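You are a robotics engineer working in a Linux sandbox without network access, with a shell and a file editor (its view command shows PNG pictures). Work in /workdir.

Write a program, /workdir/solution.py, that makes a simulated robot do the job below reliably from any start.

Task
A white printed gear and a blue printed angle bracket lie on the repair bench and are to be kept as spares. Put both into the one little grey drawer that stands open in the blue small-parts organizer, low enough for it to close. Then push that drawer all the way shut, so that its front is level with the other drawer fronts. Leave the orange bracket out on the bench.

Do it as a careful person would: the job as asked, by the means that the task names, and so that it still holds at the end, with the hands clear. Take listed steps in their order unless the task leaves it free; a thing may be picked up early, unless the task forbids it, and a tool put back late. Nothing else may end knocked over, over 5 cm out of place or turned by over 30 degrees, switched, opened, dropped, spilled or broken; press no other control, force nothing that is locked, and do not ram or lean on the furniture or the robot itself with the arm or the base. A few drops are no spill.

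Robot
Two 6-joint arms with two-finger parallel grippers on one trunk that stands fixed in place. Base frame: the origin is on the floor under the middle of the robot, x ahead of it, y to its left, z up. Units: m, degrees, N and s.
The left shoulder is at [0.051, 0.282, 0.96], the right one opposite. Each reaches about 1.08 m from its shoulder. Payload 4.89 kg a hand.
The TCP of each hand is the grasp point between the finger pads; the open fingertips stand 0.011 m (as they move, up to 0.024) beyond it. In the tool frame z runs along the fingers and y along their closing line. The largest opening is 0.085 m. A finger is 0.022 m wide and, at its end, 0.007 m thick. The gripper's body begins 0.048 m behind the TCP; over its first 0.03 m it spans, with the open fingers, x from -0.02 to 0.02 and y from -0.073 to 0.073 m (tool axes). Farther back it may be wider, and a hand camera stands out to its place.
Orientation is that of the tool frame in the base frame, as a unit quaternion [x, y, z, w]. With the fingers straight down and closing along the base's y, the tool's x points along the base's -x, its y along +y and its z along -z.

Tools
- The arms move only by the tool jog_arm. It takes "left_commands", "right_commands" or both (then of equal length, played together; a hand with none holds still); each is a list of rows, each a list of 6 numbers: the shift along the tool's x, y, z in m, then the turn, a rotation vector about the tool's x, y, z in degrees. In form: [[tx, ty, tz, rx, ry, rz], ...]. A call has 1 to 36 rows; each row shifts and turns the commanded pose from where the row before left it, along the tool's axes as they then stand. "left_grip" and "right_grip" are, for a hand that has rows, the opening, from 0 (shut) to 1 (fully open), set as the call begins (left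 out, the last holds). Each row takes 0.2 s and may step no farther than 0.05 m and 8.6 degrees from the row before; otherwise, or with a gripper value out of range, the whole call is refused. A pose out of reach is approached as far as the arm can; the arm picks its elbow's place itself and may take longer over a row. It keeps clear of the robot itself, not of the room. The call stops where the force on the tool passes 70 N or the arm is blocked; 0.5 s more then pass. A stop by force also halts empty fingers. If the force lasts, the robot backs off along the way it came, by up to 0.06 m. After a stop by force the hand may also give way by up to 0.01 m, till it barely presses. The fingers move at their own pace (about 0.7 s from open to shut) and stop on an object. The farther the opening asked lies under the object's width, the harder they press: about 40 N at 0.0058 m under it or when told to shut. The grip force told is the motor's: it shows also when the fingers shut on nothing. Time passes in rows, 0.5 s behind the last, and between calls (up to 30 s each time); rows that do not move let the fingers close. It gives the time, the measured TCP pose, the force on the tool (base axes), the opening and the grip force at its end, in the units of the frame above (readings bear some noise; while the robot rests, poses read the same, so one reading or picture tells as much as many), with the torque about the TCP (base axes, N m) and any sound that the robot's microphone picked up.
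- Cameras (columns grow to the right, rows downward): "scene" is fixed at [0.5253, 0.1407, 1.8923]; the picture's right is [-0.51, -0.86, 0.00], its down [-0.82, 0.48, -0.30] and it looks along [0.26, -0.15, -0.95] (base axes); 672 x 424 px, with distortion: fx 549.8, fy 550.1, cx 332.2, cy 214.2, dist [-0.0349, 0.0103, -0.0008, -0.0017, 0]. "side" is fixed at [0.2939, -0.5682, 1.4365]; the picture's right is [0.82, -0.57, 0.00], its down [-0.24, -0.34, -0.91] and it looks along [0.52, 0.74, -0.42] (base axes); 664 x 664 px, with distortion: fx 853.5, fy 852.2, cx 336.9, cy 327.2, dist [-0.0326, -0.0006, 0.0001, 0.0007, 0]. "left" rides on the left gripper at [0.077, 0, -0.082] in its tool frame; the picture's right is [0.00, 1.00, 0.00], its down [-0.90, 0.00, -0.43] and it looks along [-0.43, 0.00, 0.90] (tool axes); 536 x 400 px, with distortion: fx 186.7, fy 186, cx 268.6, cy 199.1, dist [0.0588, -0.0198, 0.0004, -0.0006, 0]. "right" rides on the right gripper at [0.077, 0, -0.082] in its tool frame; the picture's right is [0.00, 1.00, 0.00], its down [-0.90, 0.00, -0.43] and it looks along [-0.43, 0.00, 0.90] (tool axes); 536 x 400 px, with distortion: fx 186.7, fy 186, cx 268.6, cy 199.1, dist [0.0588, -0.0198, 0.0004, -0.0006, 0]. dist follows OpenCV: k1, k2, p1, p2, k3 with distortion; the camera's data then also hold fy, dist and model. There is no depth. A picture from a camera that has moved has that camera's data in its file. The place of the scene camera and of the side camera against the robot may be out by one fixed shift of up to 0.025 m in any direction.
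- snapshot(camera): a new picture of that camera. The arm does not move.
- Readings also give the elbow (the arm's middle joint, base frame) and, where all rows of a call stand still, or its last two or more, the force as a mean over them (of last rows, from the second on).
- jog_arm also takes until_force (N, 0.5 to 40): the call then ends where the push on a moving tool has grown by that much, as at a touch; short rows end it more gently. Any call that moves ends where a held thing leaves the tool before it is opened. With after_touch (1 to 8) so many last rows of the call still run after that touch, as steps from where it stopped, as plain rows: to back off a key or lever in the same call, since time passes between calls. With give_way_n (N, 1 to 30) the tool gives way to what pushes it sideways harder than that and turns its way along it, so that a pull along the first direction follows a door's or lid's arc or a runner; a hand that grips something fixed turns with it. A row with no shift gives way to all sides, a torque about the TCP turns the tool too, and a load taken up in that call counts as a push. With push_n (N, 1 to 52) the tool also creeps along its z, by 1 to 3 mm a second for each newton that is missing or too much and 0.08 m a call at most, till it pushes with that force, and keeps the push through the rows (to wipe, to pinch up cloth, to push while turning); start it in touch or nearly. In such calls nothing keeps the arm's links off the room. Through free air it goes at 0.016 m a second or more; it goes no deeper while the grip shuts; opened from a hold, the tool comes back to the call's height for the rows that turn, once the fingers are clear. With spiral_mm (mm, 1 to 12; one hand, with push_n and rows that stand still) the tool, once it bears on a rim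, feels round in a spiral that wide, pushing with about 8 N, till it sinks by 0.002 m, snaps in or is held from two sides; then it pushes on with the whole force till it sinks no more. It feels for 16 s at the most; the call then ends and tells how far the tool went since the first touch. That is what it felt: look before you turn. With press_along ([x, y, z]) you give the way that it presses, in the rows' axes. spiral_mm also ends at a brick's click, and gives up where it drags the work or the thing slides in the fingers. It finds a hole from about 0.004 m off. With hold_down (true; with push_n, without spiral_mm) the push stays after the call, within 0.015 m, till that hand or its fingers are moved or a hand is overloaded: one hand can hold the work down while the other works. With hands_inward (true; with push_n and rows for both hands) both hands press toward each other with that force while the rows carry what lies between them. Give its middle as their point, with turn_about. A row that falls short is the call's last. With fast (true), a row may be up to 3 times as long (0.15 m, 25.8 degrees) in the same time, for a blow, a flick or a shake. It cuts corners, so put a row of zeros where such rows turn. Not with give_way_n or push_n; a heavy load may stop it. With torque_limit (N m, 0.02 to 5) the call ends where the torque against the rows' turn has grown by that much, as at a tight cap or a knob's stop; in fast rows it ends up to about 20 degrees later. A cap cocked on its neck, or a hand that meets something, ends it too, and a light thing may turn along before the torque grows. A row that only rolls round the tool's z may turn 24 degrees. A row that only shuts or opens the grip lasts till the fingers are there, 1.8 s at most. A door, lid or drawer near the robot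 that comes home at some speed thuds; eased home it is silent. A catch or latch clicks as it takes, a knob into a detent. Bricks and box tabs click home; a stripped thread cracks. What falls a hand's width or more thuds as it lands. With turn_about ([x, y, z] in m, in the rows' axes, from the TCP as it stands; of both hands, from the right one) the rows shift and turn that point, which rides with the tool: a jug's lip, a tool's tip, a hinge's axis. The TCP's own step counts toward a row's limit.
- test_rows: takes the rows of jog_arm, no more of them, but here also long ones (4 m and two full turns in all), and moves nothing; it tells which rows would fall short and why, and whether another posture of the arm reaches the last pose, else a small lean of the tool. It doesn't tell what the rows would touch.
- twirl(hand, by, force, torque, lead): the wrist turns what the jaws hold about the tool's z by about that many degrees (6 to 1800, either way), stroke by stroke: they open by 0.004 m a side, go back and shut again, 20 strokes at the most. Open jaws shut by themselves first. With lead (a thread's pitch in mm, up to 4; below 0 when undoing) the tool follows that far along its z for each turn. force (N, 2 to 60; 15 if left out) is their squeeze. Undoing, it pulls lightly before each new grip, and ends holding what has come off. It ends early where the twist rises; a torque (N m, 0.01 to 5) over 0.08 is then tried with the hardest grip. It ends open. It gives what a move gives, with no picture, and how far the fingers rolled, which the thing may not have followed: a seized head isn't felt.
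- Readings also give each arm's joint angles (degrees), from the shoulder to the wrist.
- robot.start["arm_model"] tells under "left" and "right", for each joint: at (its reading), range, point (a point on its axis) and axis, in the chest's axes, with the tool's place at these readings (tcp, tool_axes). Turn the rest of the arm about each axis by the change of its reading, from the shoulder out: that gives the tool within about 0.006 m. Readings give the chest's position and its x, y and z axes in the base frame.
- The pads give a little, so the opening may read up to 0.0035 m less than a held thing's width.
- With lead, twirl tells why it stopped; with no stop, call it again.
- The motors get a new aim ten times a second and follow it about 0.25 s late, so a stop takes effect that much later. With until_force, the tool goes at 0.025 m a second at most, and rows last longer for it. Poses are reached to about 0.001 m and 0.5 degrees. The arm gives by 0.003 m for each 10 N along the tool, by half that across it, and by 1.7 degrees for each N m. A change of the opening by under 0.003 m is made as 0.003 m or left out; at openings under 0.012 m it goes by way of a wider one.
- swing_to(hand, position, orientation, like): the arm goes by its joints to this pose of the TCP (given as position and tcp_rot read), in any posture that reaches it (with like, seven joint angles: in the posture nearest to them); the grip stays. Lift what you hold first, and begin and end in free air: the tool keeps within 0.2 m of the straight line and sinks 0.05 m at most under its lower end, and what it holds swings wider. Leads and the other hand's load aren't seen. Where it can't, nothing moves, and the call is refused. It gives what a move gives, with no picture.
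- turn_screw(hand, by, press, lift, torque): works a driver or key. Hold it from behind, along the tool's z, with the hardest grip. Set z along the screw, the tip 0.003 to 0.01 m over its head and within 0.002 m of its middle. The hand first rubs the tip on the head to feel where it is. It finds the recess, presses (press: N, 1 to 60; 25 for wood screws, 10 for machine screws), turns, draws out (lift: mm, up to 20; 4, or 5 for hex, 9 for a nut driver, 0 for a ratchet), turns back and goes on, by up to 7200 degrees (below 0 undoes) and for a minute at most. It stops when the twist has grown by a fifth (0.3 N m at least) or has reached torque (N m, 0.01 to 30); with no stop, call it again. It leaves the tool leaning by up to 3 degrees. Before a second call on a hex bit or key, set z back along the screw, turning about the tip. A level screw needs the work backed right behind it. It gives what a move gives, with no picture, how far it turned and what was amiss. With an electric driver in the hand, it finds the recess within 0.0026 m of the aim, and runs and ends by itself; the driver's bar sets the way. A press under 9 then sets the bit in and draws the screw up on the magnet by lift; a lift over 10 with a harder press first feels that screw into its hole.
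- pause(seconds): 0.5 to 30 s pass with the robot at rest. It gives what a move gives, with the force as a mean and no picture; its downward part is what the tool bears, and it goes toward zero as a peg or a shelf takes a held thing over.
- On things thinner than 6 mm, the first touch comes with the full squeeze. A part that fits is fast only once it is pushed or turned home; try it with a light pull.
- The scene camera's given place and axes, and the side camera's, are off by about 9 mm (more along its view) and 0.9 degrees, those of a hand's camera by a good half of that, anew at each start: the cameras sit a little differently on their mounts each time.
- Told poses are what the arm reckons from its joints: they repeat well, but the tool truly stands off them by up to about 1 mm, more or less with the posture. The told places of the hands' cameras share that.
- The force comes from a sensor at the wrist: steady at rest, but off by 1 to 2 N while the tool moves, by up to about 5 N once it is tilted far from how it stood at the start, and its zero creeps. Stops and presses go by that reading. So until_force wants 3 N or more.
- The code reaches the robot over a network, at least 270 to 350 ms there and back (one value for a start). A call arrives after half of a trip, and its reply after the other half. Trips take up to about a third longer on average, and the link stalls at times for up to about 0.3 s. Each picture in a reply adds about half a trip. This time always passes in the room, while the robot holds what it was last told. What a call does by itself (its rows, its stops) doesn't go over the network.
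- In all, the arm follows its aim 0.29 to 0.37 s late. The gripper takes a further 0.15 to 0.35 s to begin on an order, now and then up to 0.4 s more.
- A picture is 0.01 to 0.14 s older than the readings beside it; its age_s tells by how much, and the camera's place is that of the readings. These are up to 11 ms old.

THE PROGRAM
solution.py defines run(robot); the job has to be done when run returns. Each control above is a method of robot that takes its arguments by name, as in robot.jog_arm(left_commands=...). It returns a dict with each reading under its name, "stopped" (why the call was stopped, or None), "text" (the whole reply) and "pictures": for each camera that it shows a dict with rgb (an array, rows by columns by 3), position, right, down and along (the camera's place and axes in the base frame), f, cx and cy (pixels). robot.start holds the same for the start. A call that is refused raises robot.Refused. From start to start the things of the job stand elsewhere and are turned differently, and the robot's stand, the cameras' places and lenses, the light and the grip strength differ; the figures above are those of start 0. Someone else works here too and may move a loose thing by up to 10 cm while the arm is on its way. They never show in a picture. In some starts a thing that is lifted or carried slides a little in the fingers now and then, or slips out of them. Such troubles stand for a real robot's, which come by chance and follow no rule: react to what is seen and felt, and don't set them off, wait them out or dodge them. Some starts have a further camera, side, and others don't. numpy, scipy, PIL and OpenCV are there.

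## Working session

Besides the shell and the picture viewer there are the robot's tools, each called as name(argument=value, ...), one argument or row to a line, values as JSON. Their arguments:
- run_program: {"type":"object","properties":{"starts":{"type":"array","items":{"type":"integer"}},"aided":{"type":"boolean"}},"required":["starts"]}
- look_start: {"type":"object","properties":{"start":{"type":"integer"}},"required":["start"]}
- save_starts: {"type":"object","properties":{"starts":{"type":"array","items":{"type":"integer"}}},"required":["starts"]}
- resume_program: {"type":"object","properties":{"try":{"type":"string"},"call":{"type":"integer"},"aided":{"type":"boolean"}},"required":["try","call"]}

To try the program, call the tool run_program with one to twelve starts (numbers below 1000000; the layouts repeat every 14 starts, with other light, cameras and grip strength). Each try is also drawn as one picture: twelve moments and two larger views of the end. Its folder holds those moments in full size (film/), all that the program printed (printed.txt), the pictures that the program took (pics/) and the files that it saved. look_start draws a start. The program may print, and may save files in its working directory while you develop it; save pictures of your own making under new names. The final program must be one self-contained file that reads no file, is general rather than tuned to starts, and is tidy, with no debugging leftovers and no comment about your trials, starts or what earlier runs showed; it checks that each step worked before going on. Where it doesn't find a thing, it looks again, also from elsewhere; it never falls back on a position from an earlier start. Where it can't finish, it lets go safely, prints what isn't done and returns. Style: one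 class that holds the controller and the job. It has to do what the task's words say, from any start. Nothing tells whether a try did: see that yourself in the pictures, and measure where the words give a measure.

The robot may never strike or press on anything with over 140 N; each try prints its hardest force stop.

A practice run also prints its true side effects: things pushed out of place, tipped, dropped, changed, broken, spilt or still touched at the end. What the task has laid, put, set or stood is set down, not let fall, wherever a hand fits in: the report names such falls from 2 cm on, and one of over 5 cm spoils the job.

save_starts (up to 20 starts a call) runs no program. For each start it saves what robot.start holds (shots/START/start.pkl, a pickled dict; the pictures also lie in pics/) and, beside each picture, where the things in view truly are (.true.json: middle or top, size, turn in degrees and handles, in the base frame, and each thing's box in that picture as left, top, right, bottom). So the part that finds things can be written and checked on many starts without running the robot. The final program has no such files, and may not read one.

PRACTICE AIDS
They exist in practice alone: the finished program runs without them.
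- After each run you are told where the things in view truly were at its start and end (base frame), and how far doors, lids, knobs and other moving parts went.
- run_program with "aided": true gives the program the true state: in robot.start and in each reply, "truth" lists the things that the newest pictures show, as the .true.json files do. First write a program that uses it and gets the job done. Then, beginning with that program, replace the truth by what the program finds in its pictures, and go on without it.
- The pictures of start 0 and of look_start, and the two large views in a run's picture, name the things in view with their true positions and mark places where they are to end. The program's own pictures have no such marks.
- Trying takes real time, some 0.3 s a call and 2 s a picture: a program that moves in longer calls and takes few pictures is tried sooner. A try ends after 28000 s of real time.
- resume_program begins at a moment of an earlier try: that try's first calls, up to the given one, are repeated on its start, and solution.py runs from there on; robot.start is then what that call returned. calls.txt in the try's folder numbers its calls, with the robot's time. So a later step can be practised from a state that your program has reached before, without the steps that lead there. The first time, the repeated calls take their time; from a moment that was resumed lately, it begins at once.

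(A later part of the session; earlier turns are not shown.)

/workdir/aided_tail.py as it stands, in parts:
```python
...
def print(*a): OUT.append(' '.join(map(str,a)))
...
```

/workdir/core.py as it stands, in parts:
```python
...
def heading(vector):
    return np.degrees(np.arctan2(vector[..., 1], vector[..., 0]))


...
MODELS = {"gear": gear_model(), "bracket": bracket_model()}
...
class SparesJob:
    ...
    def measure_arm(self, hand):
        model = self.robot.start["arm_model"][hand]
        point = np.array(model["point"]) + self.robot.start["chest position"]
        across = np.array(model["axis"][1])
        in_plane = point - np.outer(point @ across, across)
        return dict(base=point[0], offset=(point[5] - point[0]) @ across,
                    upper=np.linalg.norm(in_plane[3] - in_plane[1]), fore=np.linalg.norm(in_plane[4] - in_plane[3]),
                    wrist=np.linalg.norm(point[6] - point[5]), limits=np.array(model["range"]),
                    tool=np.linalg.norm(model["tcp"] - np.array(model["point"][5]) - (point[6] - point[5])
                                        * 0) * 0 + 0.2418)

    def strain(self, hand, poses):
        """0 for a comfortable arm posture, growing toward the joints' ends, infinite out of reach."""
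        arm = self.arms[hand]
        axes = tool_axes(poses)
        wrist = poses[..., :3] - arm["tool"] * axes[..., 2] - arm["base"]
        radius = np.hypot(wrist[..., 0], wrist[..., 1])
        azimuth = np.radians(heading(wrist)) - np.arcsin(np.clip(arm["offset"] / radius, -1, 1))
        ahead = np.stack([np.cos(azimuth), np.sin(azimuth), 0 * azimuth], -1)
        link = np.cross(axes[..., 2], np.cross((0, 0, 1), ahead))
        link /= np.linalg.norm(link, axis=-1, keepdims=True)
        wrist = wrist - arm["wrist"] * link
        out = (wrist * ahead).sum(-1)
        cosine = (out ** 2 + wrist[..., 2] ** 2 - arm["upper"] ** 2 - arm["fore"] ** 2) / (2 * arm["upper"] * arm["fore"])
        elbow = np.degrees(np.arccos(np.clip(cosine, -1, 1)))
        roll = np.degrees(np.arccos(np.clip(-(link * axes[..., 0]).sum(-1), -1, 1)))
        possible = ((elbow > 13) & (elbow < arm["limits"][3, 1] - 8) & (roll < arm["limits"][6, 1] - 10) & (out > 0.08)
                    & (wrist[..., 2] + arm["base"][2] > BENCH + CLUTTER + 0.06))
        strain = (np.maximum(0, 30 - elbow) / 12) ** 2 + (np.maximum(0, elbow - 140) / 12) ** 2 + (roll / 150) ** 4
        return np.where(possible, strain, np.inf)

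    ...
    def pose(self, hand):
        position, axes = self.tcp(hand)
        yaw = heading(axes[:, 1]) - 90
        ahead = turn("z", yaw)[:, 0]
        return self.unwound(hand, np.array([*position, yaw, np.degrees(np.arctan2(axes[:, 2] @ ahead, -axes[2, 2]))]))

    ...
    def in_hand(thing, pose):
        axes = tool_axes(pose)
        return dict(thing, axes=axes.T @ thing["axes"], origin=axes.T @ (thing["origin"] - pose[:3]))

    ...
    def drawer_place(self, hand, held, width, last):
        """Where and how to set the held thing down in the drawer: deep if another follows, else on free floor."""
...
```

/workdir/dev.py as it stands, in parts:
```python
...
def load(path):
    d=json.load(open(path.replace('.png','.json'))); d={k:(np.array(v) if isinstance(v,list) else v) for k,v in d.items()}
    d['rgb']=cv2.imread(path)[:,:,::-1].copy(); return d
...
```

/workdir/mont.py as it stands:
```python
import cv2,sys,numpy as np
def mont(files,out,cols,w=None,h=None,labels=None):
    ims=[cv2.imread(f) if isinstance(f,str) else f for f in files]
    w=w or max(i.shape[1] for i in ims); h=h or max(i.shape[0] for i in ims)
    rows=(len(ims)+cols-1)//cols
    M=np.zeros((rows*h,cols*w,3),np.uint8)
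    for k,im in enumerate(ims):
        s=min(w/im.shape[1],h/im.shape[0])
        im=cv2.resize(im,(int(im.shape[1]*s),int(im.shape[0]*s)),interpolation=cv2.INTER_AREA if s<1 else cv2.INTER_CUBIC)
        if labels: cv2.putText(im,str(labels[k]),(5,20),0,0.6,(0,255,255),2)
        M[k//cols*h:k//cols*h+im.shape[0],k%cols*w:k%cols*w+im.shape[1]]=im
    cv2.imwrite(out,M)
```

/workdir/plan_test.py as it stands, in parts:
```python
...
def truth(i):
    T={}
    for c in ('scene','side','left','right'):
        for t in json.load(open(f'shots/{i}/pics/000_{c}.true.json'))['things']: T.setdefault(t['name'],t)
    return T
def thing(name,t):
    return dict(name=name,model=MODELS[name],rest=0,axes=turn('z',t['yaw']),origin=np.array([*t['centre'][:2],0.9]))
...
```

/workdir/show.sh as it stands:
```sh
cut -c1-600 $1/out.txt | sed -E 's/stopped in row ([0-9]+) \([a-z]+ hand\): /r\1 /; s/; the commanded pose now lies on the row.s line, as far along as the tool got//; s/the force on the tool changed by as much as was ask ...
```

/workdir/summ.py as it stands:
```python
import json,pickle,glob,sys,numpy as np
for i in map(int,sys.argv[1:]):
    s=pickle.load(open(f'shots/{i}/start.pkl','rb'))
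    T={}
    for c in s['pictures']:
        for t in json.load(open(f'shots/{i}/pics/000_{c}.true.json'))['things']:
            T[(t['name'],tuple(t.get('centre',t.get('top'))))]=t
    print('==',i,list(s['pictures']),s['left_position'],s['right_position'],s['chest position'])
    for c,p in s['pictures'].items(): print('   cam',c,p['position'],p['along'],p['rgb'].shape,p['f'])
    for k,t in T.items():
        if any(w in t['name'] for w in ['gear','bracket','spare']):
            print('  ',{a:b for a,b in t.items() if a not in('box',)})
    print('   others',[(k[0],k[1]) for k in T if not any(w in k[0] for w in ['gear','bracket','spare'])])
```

```bash
cd /workdir && python3 -c "
import pickle,numpy as np
np.set_printoptions(precision=4,suppress=True,linewidth=170)
s=pickle.load(open('shots/0/start.pkl','rb'))
print(s.keys())
for h in ('left','right'):
    m=s['arm_model'][h]
    for k,v in m.items(): print(h,k,np.array(v).tolist())
print({k:(type(v), v.keys() if isinstance(v,dict) else '') for k,v in s['pictures'].items()})
"; python3 summ.py 0 1 2 3 | head -80
```

```text
dict_keys(['stopped', 'text', 'time_s', 'left_position', 'left_tcp_rot', 'left_wrist_force', 'left_ft_torque', 'left_width', 'left_grasp_force', 'left_joint angles', 'left_elbow', 'right_position', 'right_tcp_rot', 'right_wrist_force', 'right_ft_torque', 'right_width', 'right_grasp_force', 'right_joint angles', 'right_elbow', 'chest position', 'chest axes', 'pictures', 'arm_model'])
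left at [3.64, -4.72, 0.0, 81.72, 77.01, 90.0, 3.61]
left range [[-170.0, 170.0], [-95.0, 112.0], [0.0, 0.0], [2.0, 164.0], [-66.0, 273.0], [-170.0, 170.0], [-175.0, 175.0]]
left point [[0.06, 0.42, 0.0], [0.0512, 0.2823, 0.0], [0.0512, 0.2823, 0.0], [0.0247, 0.4152, 0.4236], [0.4059, 0.391, 0.5117], [0.3978, 0.2642, 0.5117], [0.4976, 0.2579, 0.4118]]
left axis [[0.0, 0.0, -1.0], [0.0635, 0.998, 0.0], [0.0, 0.0, 0.0], [0.0635, 0.998, 0.0], [-0.0635, -0.998, 0.0], [0.998, -0.0635, 0.0002], [-0.0002, -0.0001, 1.0]]
left slides [False, False, False, False, False, False, False]
left tcp [0.4976, 0.2579, 0.2697]
left tool_axes [[-1.0, 0.0006, -0.0002], [0.0006, 1.0, 0.0001], [0.0002, 0.0001, -1.0]]
right at [22.65, 0.37, 0.0, 81.98, 82.33, 89.97, 22.59]
right range [[-170.0, 170.0], [-95.0, 112.0], [0.0, 0.0], [2.0, 164.0], [-66.0, 273.0], [-170.0, 170.0], [-175.0, 175.0]]
right point [[0.06, -0.42, 0.0], [0.0068, -0.2926, 0.0], [0.0068, -0.2926, 0.0], [0.0598, -0.4125, 0.425], [0.4184, -0.2628, 0.4772], [0.3695, -0.1456, 0.4772], [0.4617, -0.1071, 0.3772]]
right axis [[0.0, 0.0, 1.0], [-0.3852, 0.9228, 0.0], [0.0, 0.0, 0.0], [-0.3852, 0.9228, 0.0], [0.3852, -0.9228, 0.0], [-0.9228, -0.3852, 0.0003], [-0.0005, 0.0003, -1.0]]
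right slides [False, False, False, False, False, False, False]
right tcp [0.4616, -0.107, 0.2351]
right tool_axes [[-1.0, -0.001, 0.0004], [-0.001, 1.0, 0.0003], [-0.0005, 0.0003, -1.0]]
{'scene': (<class 'dict'>, dict_keys(['position', 'right', 'down', 'along', 'f', 'cx', 'cy', 'fy', 'dist', 'model', 'age_s', 'rgb'])), 'right': (<class 'dict'>, dict_keys(['position', 'right', 'down', 'along', 'f', 'cx', 'cy', 'fy', 'dist', 'model', 'age_s', 'rgb'])), 'left': (<class 'dict'>, dict_keys(['position', 'right', 'down', 'along', 'f', 'cx', 'cy', 'fy', 'dist', 'model', 'age_s', 'rgb'])), 'side': (<class 'dict'>, dict_keys(['position', 'right', 'down', 'along', 'f', 'cx', 'cy', 'fy', 'dist', 'model', 'age_s', 'rgb']))}
== 0 ['scene', 'right', 'left', 'side'] [0.4978, 0.2577, 1.2297] [0.4617, -0.1074, 1.195] [0.0002, -0.0001, 0.96]
   cam scene [0.5253 0.1407 1.8923] [ 0.2559 -0.15   -0.955 ] (424, 672, 3) 549.8
   cam right [ 0.384  -0.1078  1.2761] [ 0.4299 -0.     -0.9029] (400, 536, 3) 186.7
   cam left [0.4201 0.2575 1.3108] [ 4.307e-01 -8.000e-04 -9.025e-01] (400, 536, 3) 186.7
   cam side [ 0.2939 -0.5682  1.4365] [ 0.5209  0.7429 -0.4204] (664, 664, 3) 853.5
   {'name': 'printed gear', 'centre': [0.77, 0.097, 0.909], 'size': [0.049, 0.049, 0.018], 'yaw': 107.0, 'tilt': 0, 'foot_top_z': [0.9, 0.918]}
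   {'name': 'spare compartment', 'top': [0.984, 0.196, 0.908], 'size': [0.118, 0.152], 'yaw': -90.0}
   {'name': 'printed bracket', 'centre': [0.761, -0.164, 0.92], 'size': [0.06, 0.04, 0.036], 'yaw': -175.0, 'tilt': 3, 'foot_top_z': [0.9, 0.939]}
   {'name': 'spare drawer', 'centre': [0.997, 0.196, 0.925], 'handles': [[0.876, 0.196, 0.927]], 'moves': 'slides', 'axis': [-1.0, 0.0, 0.0], 'now': 0.13, 'shut_open': [0.0, 0.16]}
   {'name': 'printed bracket', 'centre': [0.7, -0.1, 0.918], 'size': [0.06, 0.04, 0.036], 'yaw': 180.0, 'tilt': 0, 'foot_top_z': [0.9, 0.936]}
   others [('new brass nozzle', (0.69, -0.14, 0.904)), ('wire brush', (0.693, -0.283, 0.918)), ('pliers', (0.718, 0.342, 0.908)), ('worn brass nozzle', (0.8, -0.22, 0.974))]
== 1 ['scene', 'right', 'left', 'side'] [0.4894, 0.5302, 1.1894] [0.4742, 0.0042, 1.1558] [0.0, -0.0, 0.96]
   cam scene [-0.0619  0.8285  2.0557] [ 0.2003 -0.2855 -0.9372] (424, 672, 3) 324.3
   cam right [0.3978 0.004  1.2369] [ 0.4322 -0.     -0.9017] (400, 536, 3) 186.7
   cam left [0.4129 0.53   1.2707] [ 4.304e-01 -6.000e-04 -9.026e-01] (400, 536, 3) 186.7
   cam side [-0.7383  0.3797  1.4749] [ 0.8924  0.1783 -0.4145] (664, 664, 3) 501.8
   {'name': 'printed gear', 'centre': [-0.014, 0.67, 0.909], 'size': [0.049, 0.049, 0.018], 'yaw': 66.0, 'tilt': 0, 'foot_top_z': [0.9, 0.918]}
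   {'name': 'spare compartment', 'top': [0.004, 0.984, 0.908], 'size': [0.118, 0.152], 'yaw': 0.0}
   {'name': 'printed bracket', 'centre': [0.276, 0.68, 0.918], 'size': [0.06, 0.04, 0.036], 'yaw': -151.0, 'tilt': 0, 'foot_top_z': [0.9, 0.936]}
   {'name': 'spare drawer', 'centre': [0.004, 0.997, 0.925], 'handles': [[0.004, 0.876, 0.927]], 'moves': 'slides', 'axis': [0.0, -1.0, 0.0], 'now': 0.13, 'shut_open': [0.0, 0.16]}
   {'name': 'printed bracket', 'centre': [0.189, 0.7, 0.918], 'size': [0.06, 0.04, 0.036], 'yaw': -90.0, 'tilt': 0, 'foot_top_z': [0.9, 0.936]}
   others [('wire brush', (0.483, 0.693, 0.918)), ('worn brass nozzle', (0.42, 0.8, 0.974)), ('new brass nozzle', (0.34, 0.69, 0.904)), ('ball bearing', (0.68, 0.7, 0.903)), ('belt pulley', (0.76, 0.67, 0.908))]
== 2 ['scene', 'right', 'left', 'side'] [0.3809, 0.073, 1.2735] [0.4831, -0.2844, 1.2588] [0.0001, 0.0001, 0.96]
   cam scene [ 0.7081 -0.3608  1.925 ] [-0.0256  0.2783 -0.9602] (424, 672, 3) 485.5
   cam right [ 0.4056 -0.2844  1.3398] [ 0.4295 -0.0014 -0.9031] (400, 536, 3) 186.7
   cam left [0.3033 0.0735 1.3545] [ 0.4304 -0.0017 -0.9026] (400, 536, 3) 186.7
   cam side [ 0.7862 -0.9789  1.2604] [-0.1415  0.9667 -0.2131] (664, 664, 3) 658.8
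   {'name': 'printed gear', 'centre': [0.722, -0.112, 0.909], 'size': [0.049, 0.049, 0.018], 'yaw': 156.0, 'tilt': 0, 'foot_top_z': [0.9, 0.918]}
   {'name': 'spare compartment', 'top': [0.984, -0.054, 0.908], 'size': [0.118, 0.152], 'yaw': -90.0}
   {'name': 'printed bracket', 'centre': [0.627, -0.329, 0.918], 'size': [0.06, 0.04, 0.036], 'yaw': 41.0, 'tilt': 0, 'foot_top_z': [0.9, 0.936]}
   {'name': 'spare drawer', 'centre': [0.997, -0.054, 0.925], 'handles': [[0.876, -0.054, 0.927]], 'moves': 'slides', 'axis': [-1.0, 0.0, 0.0], 'now': 0.13, 'shut_open': [0.0, 0.16]}
   {'name': 'printed bracket', 'centre': [0.7, -0.435, 0.918], 'size': [0.06, 0.04, 0.036], 'yaw': 180.0, 'tilt': 0, 'foot_top_z': [0.9, 0.936]}
   others [('new brass nozzle', (0.69, -0.39, 0.904))]
== 3 ['scene', 'right', 'left', 'side'] [0.466, 0.0893, 1.1806] [0.479, -0.2911, 1.2246] [0.0001, -0.0002, 0.9598]
   cam scene [ 0.8416 -0.4219  1.8411] [-0.1365  0.4407 -0.8872] (424, 672, 3) 549.8
   cam right [ 0.4019 -0.2919  1.3054] [ 0.4311  0.002  -0.9023] (400, 536, 3) 186.7
   cam left [0.3884 0.0886 1.2616] [ 0.4314  0.0016 -0.9021] (400, 536, 3) 186.7
   cam side [ 0.3129 -0.7049  1.364 ] [ 0.5025  0.7899 -0.3515] (664, 664, 3) 863.5
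   {'name': 'printed gear', 'centre': [0.701, -0.198, 0.909], 'size': [0.049, 0.049, 0.018], 'yaw': -38.0, 'tilt': 0, 'foot_top_z': [0.9, 0.918]}
   {'name': 'spare compartment', 'top': [1.034, -0.054, 0.908], 'size': [0.118, 0.152], 'yaw': -90.0}
   {'name': 'printed bracket', 'centre': [0.803, -0.193, 0.918], 'size': [0.06, 0.04, 0.036], 'yaw': -121.0, 'tilt': 0, 'foot_top_z': [0.9, 0.936]}
   {'name': 'spare drawer', 'centre': [1.047, -0.054, 0.925], 'handles': [[0.926, -0.054, 0.927]], 'moves': 'slides', 'axis': [-1.0, 0.0, 0.0], 'now': 0.13, 'shut_open': [0.0, 0.16]}
   {'name': 'printed bracket', 'centre': [0.75, -0.434, 0.918], 'size': [0.06, 0.04, 0.036], 'yaw': -180.0, 'tilt': 0, 'foot_top_z': [0.9, 0.936]}
   others [('pliers', (0.768, 0.093, 0.908))]
```

```bash
cd /workdir && python3 -c "
import pickle,cv2
from mont import mont
L=pickle.load(open('runs/004_start2/log.pkl','rb'))
print([(i,e['tag']) for i,e in enumerate(L)])
ims=[e['pic']['rgb'][:,:,::-1].copy() for e in L]
mont(ims[:12],'v/a.png',3,536,400,[f'{i} '+e['tag'] for i,e in enumerate(L)][:12])
"
```

```text
[(0, 'drawer'), (1, 'drawer'), (2, 'drawer'), (3, 'drawer'), (4, 'find'), (5, 'gear'), (6, 'gear'), (7, 'gear'), (8, 'gear'), (9, 'gear above'), (10, 'gear held'), (11, 'gear held'), (12, 'inside'), (13, 'find'), (14, 'bracket'), (15, 'bracket'), (16, 'bracket'), (17, 'bracket'), (18, 'bracket above'), (19, 'bracket held'), (20, 'bracket held'), (21, 'inside'), (22, 'shut')]
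```

View /workdir/v/a.png

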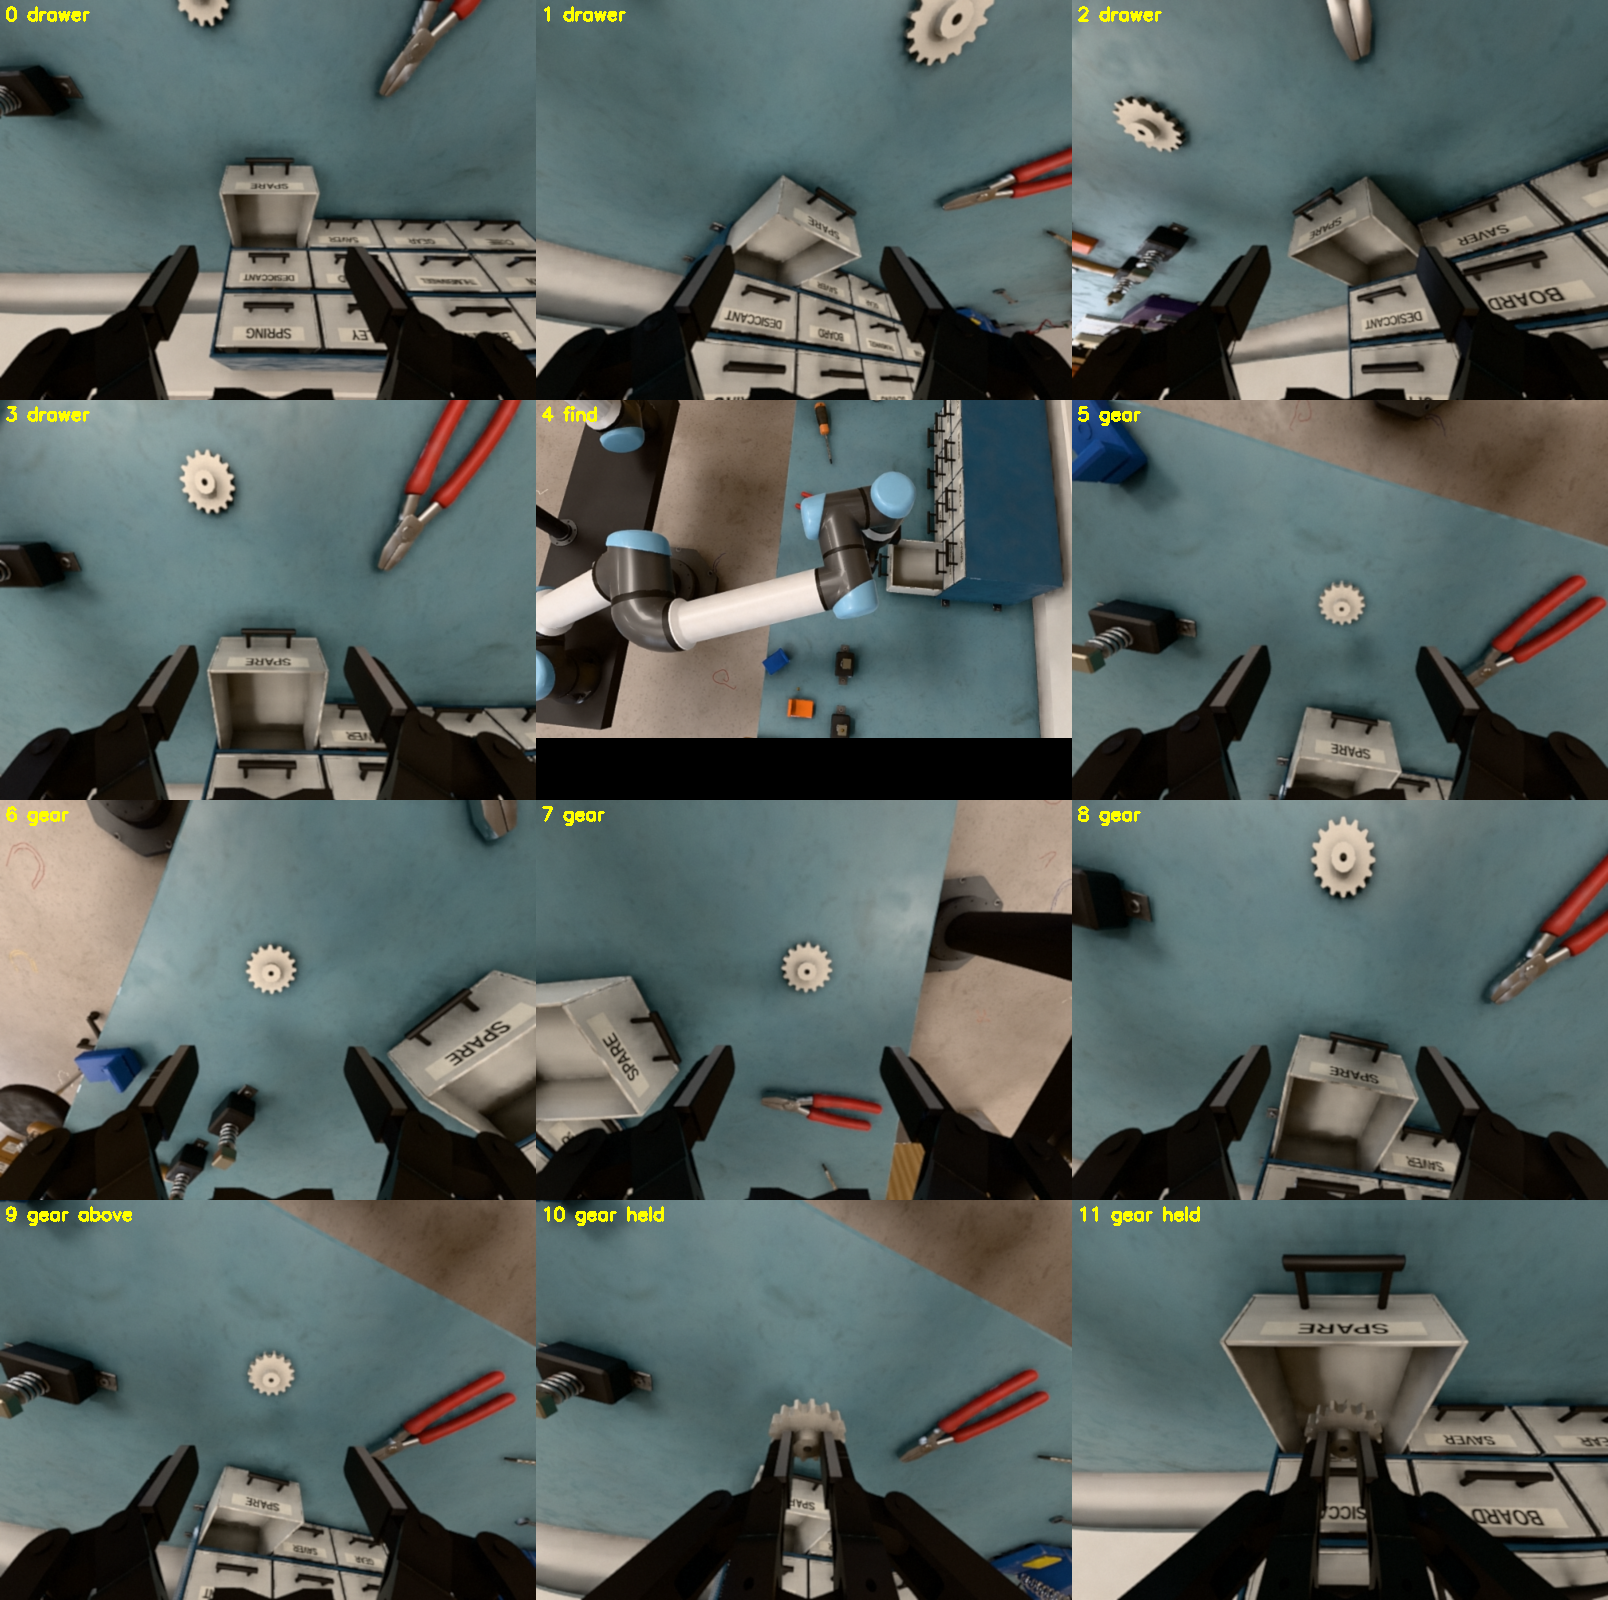

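```bash
cd /workdir && python3 -c "
import pickle,cv2
from mont import mont
L=pickle.load(open('runs/004_start2/log.pkl','rb'))
ims=[e['pic']['rgb'][:,:,::-1].copy() for e in L]
k=[12,14,15,16,17,18,19,20,21]
mont([ims[i] for i in k],'v/a.png',3,536,400,[f'{i} '+L[i]['tag'] for i in k])
"; bash show.sh runs/004_start2 | sed -n 12,40p
```

```text
  [57.9] open: stop=None w=0.0283 gf=0.1 F=[-1.5, -1.6, -0.8] pose=[0.9824, -0.0535, 0.9476, 0.0869, 25.1819]
  [60.3] out: stop=None w=0.0283 gf=0.1 F=[-0.1, -0.8, -1.6] pose=[0.944, -0.054, 1.0187, 0.1857, 24.8224]
  truth gear [0.99, -0.053, 0.917] 136.0 0 [0.908, 0.926]
  truth bracket [0.627, -0.329, 0.918] 41.0 0 [0.9, 0.936]
  [89.8] down: stop=None w=0.0265 gf=0.1 F=[-0.6, 0.6, 0.1] pose=[0.6486, -0.3132, 0.9445, -48.8654, 14.8535]
  aim [  0.6478  -0.3133   0.9445 -49.      15.    ]
  [91.8] grip: stop=None w=0.008 gf=38.6 F=[-0.6, 0.1, -0.1] pose=[0.6484, -0.3132, 0.9444, -48.9702, 15.077]
  place (array([ 0.034, -0.016,  0.   , 15.   ,  0.   ]), (0.011), (0.0), (0.0)) [ 0.9362 -0.0435  0.9524  0.     15.    ]
  [94.2] lift: stop=None w=0.008 gf=38.7 F=[-0.7, 0.4, -1.4] pose=[0.6426, -0.3083, 1.031, -49.3733, 14.8564]
  truth bracket [0.622, -0.323, 1.005] 41.0 0 [0.987, 1.023]
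  [98.9] carry: stop=None w=0.008 gf=38.2 F=[-0.7, -0.8, -0.7] pose=[0.9157, -0.0424, 1.0246, 0.4696, 15.288]
  truth bracket [0.914, -0.068, 0.999] 90.0 0 [0.98, 1.017]
  [101.3] in: stop=r6 FORCE w=0.008 gf=38.7 F=[-0.5, -0.6, 0.6] pose=[0.9205, -0.0431, 1.0097, 0.4545, 15.1739]
  [102.8] touch: stop=r3 FORCE w=0.008 gf=39.1 F=[-0.2, -0.2, 1.1] pose=[0.9202, -0.0433, 1.0097, -0.1136, 15.1741]
  [104.8] open: stop=None w=0.0177 gf=0.1 F=[-0.7, -0.3, -0.1] pose=[0.9209, -0.0431, 1.0096, -0.1136, 15.1741]
  [106.1] out: stop=None w=0.0177 gf=0.1 F=[-0.7, -0.7, -0.1] pose=[0.9216, -0.0429, 1.0109, -0.0982, 15.4012]
  truth bracket [0.939, -0.044, 0.928] 93.0 90 [0.908, 0.948]
push tilt 30 6.719017514804896e-05
  [115.0] down: stop=None w=0.0 gf=31.5 F=[-0.1, -0.8, -1.0] pose=[0.8343, -0.0544, 0.9352, 0.1916, 30.1581]
  [122.0] push: stop=None w=0.0 gf=31.8 F=[-0.9, -1.4, -1.2] pose=[0.9756, -0.0546, 0.9333, -0.2807, 30.0183]
  [125.4] push: stop=r13 FORCE w=0.0 gf=31.3 F=[-1.2, -1.1, -1.8] pose=[0.9851, -0.0545, 0.9335, -0.2727, 30.0175]
  aim [ 0.9841 -0.054   0.9349  0.     30.    ]
```

View /workdir/v/a.png

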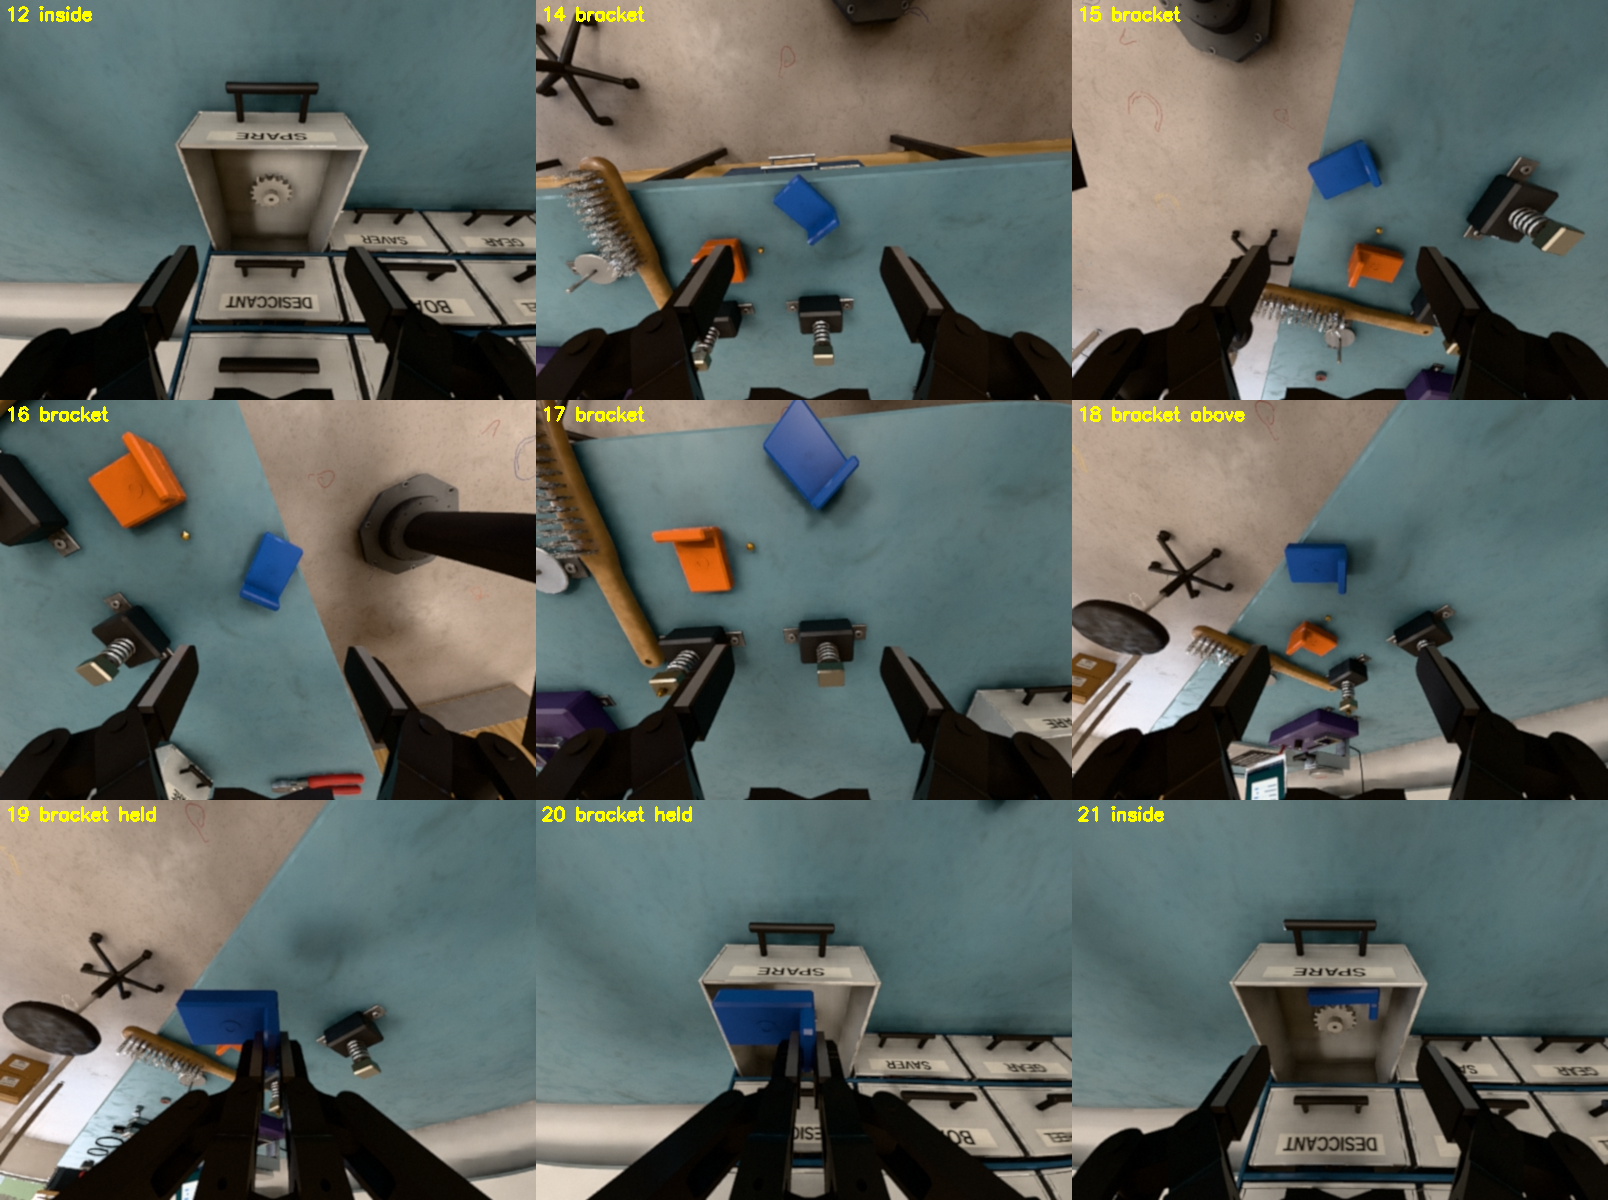

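```bash
cd /workdir && python3 - <<'E'
import re
s=open('core.py').read()
a=s.index("        return dict(base=point[0]"); b=s.index("    def strain(")
s=s[:a]+'''        wrist = np.array(model["axis"][5])
        return dict(base=point[0], offset=(point[5] - point[0]) @ across, limits=np.array(model["range"]),
                    upper=np.linalg.norm(in_plane[3] - in_plane[1]), fore=np.linalg.norm(in_plane[4] - in_plane[3]),
                    wrist=abs((point[6] - point[5]) @ wrist),
                    tool=(model["tcp"] - np.array(model["point"][5])) @ np.array(model["tool_axes"])[2])

'''+s[b:]
open('core.py','w').write(s)
E
cat > t5.py <<'E'
from plan_test import *
j=SparesJob(types.SimpleNamespace(start=pickle.load(open(f'shots/2/start.pkl','rb'))))
print(j.arms)
T=truth(2); d=T['spare drawer']; ax=-np.array(d['axis']); ax/=np.linalg.norm(ax)
j.drawer=np.array([*(np.array(d['handles'][0])+ax*0.024)[:2],0.9,heading(ax),0.13])
j.stowed['gear']=dict(name='gear',model=MODELS['gear'],rest=0,axes=np.eye(3),origin=np.array([0.99,-0.053,0.9]))
th=thing('bracket',T['printed bracket'])
held=j.in_hand(th,np.array([0.6484, -0.3132, 0.9444, -48.9702, 15.077]))
p=j.drawer_place('right',held,0.008,True); print(p)
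E
python3 t5.py; python3 - <<'E'
import pickle,numpy as np,glob,types
from core import *
for f in sorted(glob.glob('/workdir/runs/004_start*/log.pkl')):
    L=pickle.load(open(f,'rb')); n=int(f.split('start')[1].split('/')[0])
    j=SparesJob(types.SimpleNamespace(start=pickle.load(open(f'/workdir/shots/{n}/start.pkl','rb'))))
    out=[]
    for e in L:
        if e['cam']=='scene' or e['cam']=='side': continue
        j.state=e['state']; h=e['cam']; pose=j.pose(h); arm=j.arms[h]
        out.append((round(float(j.strain(h,pose)),1),e['state'][h+'_joint angles'][3]))
    print(n,sorted(out,key=lambda a:a[1])[:8])
E
```

```text
{'left': {'base': array([0.06, 0.42, 0.96]), 'offset': np.float64(-0.13396908), 'limits': array([[-170.,  170.],
       [ -95.,  112.],
       [   0.,    0.],
       [   2.,  164.],
       [ -66.,  273.],
       [-170.,  170.],
       [-175.,  175.]]), 'upper': np.float64(0.4250167248482333), 'fore': np.float64(0.3919784669815371), 'wrist': np.float64(0.09999102000000003), 'tool': np.float64(0.24200859)}, 'right': {'base': array([ 0.06, -0.42,  0.96]), 'offset': np.float64(0.1339707), 'limits': array([[-170.,  170.],
       [ -95.,  112.],
       [   0.,    0.],
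       [   2.,  164.],
       [ -66.,  273.],
       [-170.,  170.],
       [-175.,  175.]]), 'upper': np.float64(0.4250039901407018), 'fore': np.float64(0.3920664862146511), 'wrist': np.float64(0.09997159), 'tool': np.float64(0.24203029000000004)}}
{'pose': array([ 0.934, -0.043,  0.954,  0.   , 20.   ]), 'above': array([ 0.934, -0.043,  1.028,  0.   , 28.   ]), 'opening': 0.018000000000000002, 'lift': np.float64(0.0), 'cost': np.float64(2.354294404925347), 'info': (array([ 0.034, -0.016,  0.   , 20.   ,  0.   ]), np.float32(0.0089), np.float64(5.0), np.float64(0.0017))}
1 [(0.0, 111.6), (0.0, 113.4), (0.0, 113.6), (0.0, 114.8), (0.0, 115.2), (0.0, 117.0), (0.0, 117.3), (0.1, 118.9)]
13 [(0.0, 92.3), (0.0, 96.7), (0.0, 96.9), (0.0, 98.8), (0.0, 99.1), (0.0, 100.8), (0.0, 100.9), (0.0, 101.2)]
2 [(inf, 1.2), (inf, 1.2), (inf, 1.5), (inf, 5.6), (1.3, 16.6), (0.8, 18.8), (0.2, 24.5), (0.0, 30.5)]
3 [(inf, 2.4), (inf, 3.9), (inf, 4.1), (inf, 4.3), (inf, 5.3), (inf, 5.6), (0.0, 28.3), (0.0, 43.2)]
4 [(inf, 4.7), (0.0, 44.2), (0.0, 52.1), (0.0, 53.4), (0.0, 53.6), (0.0, 54.5), (0.0, 55.9), (0.0, 56.6)]
6 [(inf, 1.1), (inf, 1.5), (inf, 1.8), (inf, 2.0), (inf, 2.3), (inf, 2.8), (inf, 2.8), (inf, 3.2)]
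7 [(inf, 3.0), (inf, 3.1), (inf, 3.4), (inf, 4.9), (inf, 5.3), (0.0, 28.8), (0.0, 33.3), (0.0, 36.3)]
```

```bash
cd /workdir
time python3 plan_test.py 0 1 2 3 4 5 6 7 8 9 10 11 12 13 2>&1 | sed -E 's/np.float[0-9]+//g; s/array//g'
```

```text
== 0 left 20
   gear 228 [  0.767   0.098   0.935 -13.     10.   ] 0.018 0.32 | ((([ 0.094,  0.   ,  0.   , 25.   ,  0.   ]), (0.0134), (15.0), (0.0062)), (1.43), ([-0.04 ,  0.   ,  0.072,  0.   ,  0.   ])) 0.3 0.6
   bracket 41 [  0.735  -0.168   0.945 -85.     15.   ] 0.008 0.07 | ((([ 0.038,  0.016,  0.   , 15.   ,  0.   ]), (0.0131), (0.0), (0.0)), (0.94), ([0.   , 0.   , 0.072, 0.   , 0.   ])) 0.1 0.4
== 1 left 20
   gear 193 [ -0.013   0.67    0.934 186.      5.   ] 0.018 0.63 | ((([ 0.094,  0.   ,  0.   , 25.   ,  0.   ]), (0.0142), (20.0), (0.0081)), (1.82), ([-0.   , -0.04 ,  0.071,  0.   ,  0.   ])) 0.3 0.8
   bracket 100 [   0.252    0.67     0.944 -241.      10.   ] 0.008 0.05 | ((([ 0.038, -0.016,  0.   , 10.   ,  0.   ]), (0.0138), (0.0), (-0.0)), (0.86), ([0.   , 0.   , 0.072, 0.   , 0.   ])) 0.1 0.3
== 2 right 25
   gear 228 [ 0.719 -0.113  0.935 21.    10.   ] 0.018 0.5 | ((([ 0.094,  0.   ,  0.   , 30.   ,  0.   ]), (0.0138), (20.0), (0.0082)), (1.98), ([-0.04 ,  0.   ,  0.072,  0.   ,  0.   ])) 0.3 0.4
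   bracket 104 [  0.648  -0.313   0.945 -49.     15.   ] 0.008 0.1 | ((([ 0.034, -0.016,  0.   , 20.   ,  0.   ]), (0.0089), (5.0), (0.0017)), (2.02), ([0.   , 0.   , 0.074, 0.   , 8.   ])) 0.1 0.3
== 3 right 40
   gear 168 [ 0.696 -0.199  0.935  7.    20.   ] 0.018 1.56 | ((([ 0.094,  0.   ,  0.   , 45.   ,  0.   ]), (0.01), (25.0), (0.01)), (2.92), ([-0.04 ,  0.   ,  0.072,  0.   ,  0.   ])) 0.2 0.5
   bracket 70 [  0.788  -0.214   0.945 -31.     30.   ] 0.008 0.34 | ((([ 0.034,  0.008,  0.   , 30.   ,  0.006]), (0.0079), (0.0), (0.0)), (4.06), ([0.   , 0.   , 0.068, 0.   , 8.   ])) 0.1 0.4
== 4 left 20
   gear 260 [  0.6     0.038   0.935 -16.     10.   ] 0.018 0.31 | ((([ 0.094,  0.   ,  0.   , 25.   ,  0.   ]), (0.0134), (15.0), (0.0062)), (1.43), ([-0.04 ,  0.   ,  0.072,  0.   ,  0.   ])) 0.2 0.5
   bracket 72 [  0.709   0.024   0.945 -21.     15.   ] 0.008 -0.03 | ((([ 0.038, -0.016,  0.   , 15.   ,  0.   ]), (0.0131), (0.0), (0.0)), (0.93), ([0.   , 0.   , 0.072, 0.   , 0.   ])) 0.1 0.3
== 5 right 20
   gear 250 [ 0.726 -0.128  0.935 21.    10.   ] 0.018 0.32 | ((([ 0.094,  0.   ,  0.   , 25.   ,  0.   ]), (0.0134), (15.0), (0.0062)), (1.44), ([-0.04 ,  0.   ,  0.072,  0.   ,  0.   ])) 0.3 0.5
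   bracket 108 [  0.633  -0.168   0.945 -29.     15.   ] 0.008 0.02 | ((([ 0.038,  0.016,  0.   , 15.   ,  0.   ]), (0.0131), (0.0), (0.0)), (0.94), ([0.   , 0.   , 0.072, 0.   , 0.   ])) 0.1 0.2
== 6 left 35
   gear 161 [ 0.829  0.243  0.935  2.    15.   ] 0.018 1.13 | ((([ 0.094,  0.   ,  0.   , 40.   ,  0.   ]), (0.0118), (25.0), (0.01)), (2.53), ([-0.04 ,  0.   ,  0.072,  0.   ,  0.   ])) 0.3 0.5
   bracket 34 [  0.774  -0.144   0.945 263.     30.   ] 0.008 0.41 | ((([ 0.038,  0.024,  0.   , 25.   ,  0.   ]), (0.0085), (5.0), (0.0017)), (3.08), ([0.   , 0.   , 0.071, 0.   , 8.   ])) 0.1 0.5
== 7 right 40
   gear 122 [ 0.76   0.001  0.935 16.    20.   ] 0.018 1.57 | ((([ 0.094,  0.   ,  0.   , 45.   ,  0.   ]), (0.01), (25.0), (0.0099)), (2.91), ([-0.04 ,  0.   ,  0.072,  0.   ,  0.   ])) 0.3 0.5
   bracket 92 [  0.652  -0.379   0.945 -67.     30.   ] 0.008 0.42 | ((([ 0.034,  0.008,  0.   , 30.   ,  0.006]), (0.0079), (0.0), (0.0)), (4.05), ([0.   , 0.   , 0.068, 0.   , 8.   ])) 0.1 0.5
== 8 right 20
   gear 257 [ 0.622 -0.072  0.935 19.    10.   ] 0.018 0.31 | ((([ 0.094,  0.   ,  0.   , 25.   ,  0.   ]), (0.0134), (15.0), (0.0062)), (1.45), ([-0.04 ,  0.   ,  0.072,  0.   ,  0.   ])) 0.3 0.4
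   bracket 105 [  0.698  -0.182   0.945 -50.     15.   ] 0.008 0.09 | ((([ 0.038,  0.016,  0.   , 15.   ,  0.   ]), (0.0131), (0.0), (-0.0)), (1.43), ([0.012, 0.   , 0.074, 0.   , 8.   ])) 0.1 0.4
== 9 right 25
   gear 236 [ 0.635 -0.077  0.935 17.    10.   ] 0.018 0.5 | ((([ 0.094,  0.   ,  0.   , 30.   ,  0.   ]), (0.0138), (20.0), (0.0082)), (1.99), ([-0.04 ,  0.   ,  0.072,  0.   ,  0.   ])) 0.3 0.5
   bracket 82 [  0.667  -0.168   0.945 -79.     15.   ] 0.008 0.4 | ((([ 0.038,  0.016,  0.   , 20.   ,  0.   ]), (0.0108), (5.0), (0.0017)), (1.91), ([0.   , 0.   , 0.074, 0.   , 8.   ])) 0.1 0.4
== 10 right 30
   gear 213 [ 0.624 -0.051  0.935 19.    15.   ] 0.018 0.81 | ((([ 0.094,  0.008, 10.   , 35.   ,  0.   ]), (0.0132), (20.0), (0.0081)), (2.13), ([-0.04 ,  0.   ,  0.072,  0.   ,  0.   ])) 0.4 0.6
   bracket 73 [ 0.747 -0.329  0.945 11.    20.   ] 0.008 0.11 | ((([ 0.038,  0.016,  0.   , 25.   ,  0.   ]), (0.0071), (5.0), (0.0017)), (2.61), ([0.   , 0.   , 0.073, 0.   , 8.   ])) 0.1 0.5
== 11 right 30
   gear 214 [ 0.655 -0.076  0.935 14.    15.   ] 0.018 0.81 | ((([ 0.094,  0.008, 10.   , 35.   ,  0.   ]), (0.0132), (20.0), (0.0082)), (2.13), ([-0.04 ,  0.   ,  0.071,  0.   ,  0.   ])) 0.3 0.5
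   bracket 77 [ 0.73  -0.075  0.945 67.    20.   ] 0.008 0.18 | ((([ 0.038, -0.024,  0.   , 25.   ,  0.   ]), (0.0071), (5.0), (0.0017)), (2.93), ([0.   , 0.   , 0.073, 0.   , 8.   ])) 0.1 0.4
== 12 right 30
   gear 213 [ 0.708 -0.178  0.935 14.    15.   ] 0.018 0.81 | ((([ 0.094,  0.008, 10.   , 35.   ,  0.   ]), (0.0132), (20.0), (0.0081)), (2.12), ([-0.04 ,  0.   ,  0.072,  0.   ,  0.   ])) 0.3 0.4
   bracket 89 [ 0.634 -0.185  0.945 27.    20.   ] 0.008 0.11 | ((([ 0.038,  0.016,  0.   , 25.   ,  0.   ]), (0.0071), (5.0), (0.0017)), (2.61), ([0.   , 0.   , 0.073, 0.   , 8.   ])) 0.1 0.5
== 13 left 20
   gear 255 [ 0.524  0.567  0.934 38.     5.   ] 0.018 0.32 | ((([ 0.094,  0.   ,  0.   , 25.   ,  0.   ]), (0.0142), (20.0), (0.0081)), (1.82), ([-0.028, -0.028,  0.072,  0.   ,  0.   ])) 0.4 0.7
   bracket 104 [  0.513   0.466   0.945 -44.     15.   ] 0.008 0.15 | ((([ 0.038, -0.016,  0.   , 15.   ,  0.   ]), (0.0131), (0.0), (0.0)), (0.9), ([0.   , 0.   , 0.072, 0.   , 0.   ])) 0.1 0.4
real	0m19.280s
user	0m20.198s
sys	0m0.718s
```

```bash
cd /workdir && cp core.py aided_core.py && cat aided_core.py aided_tail.py > solution.py && python3 -c "
from mont import mont
mont([f'shots/{i}/pics/000_scene.png' for i in range(20)],'v/scenes.png',4,500,316,list(range(20)))"
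```

```text
(no output)
```

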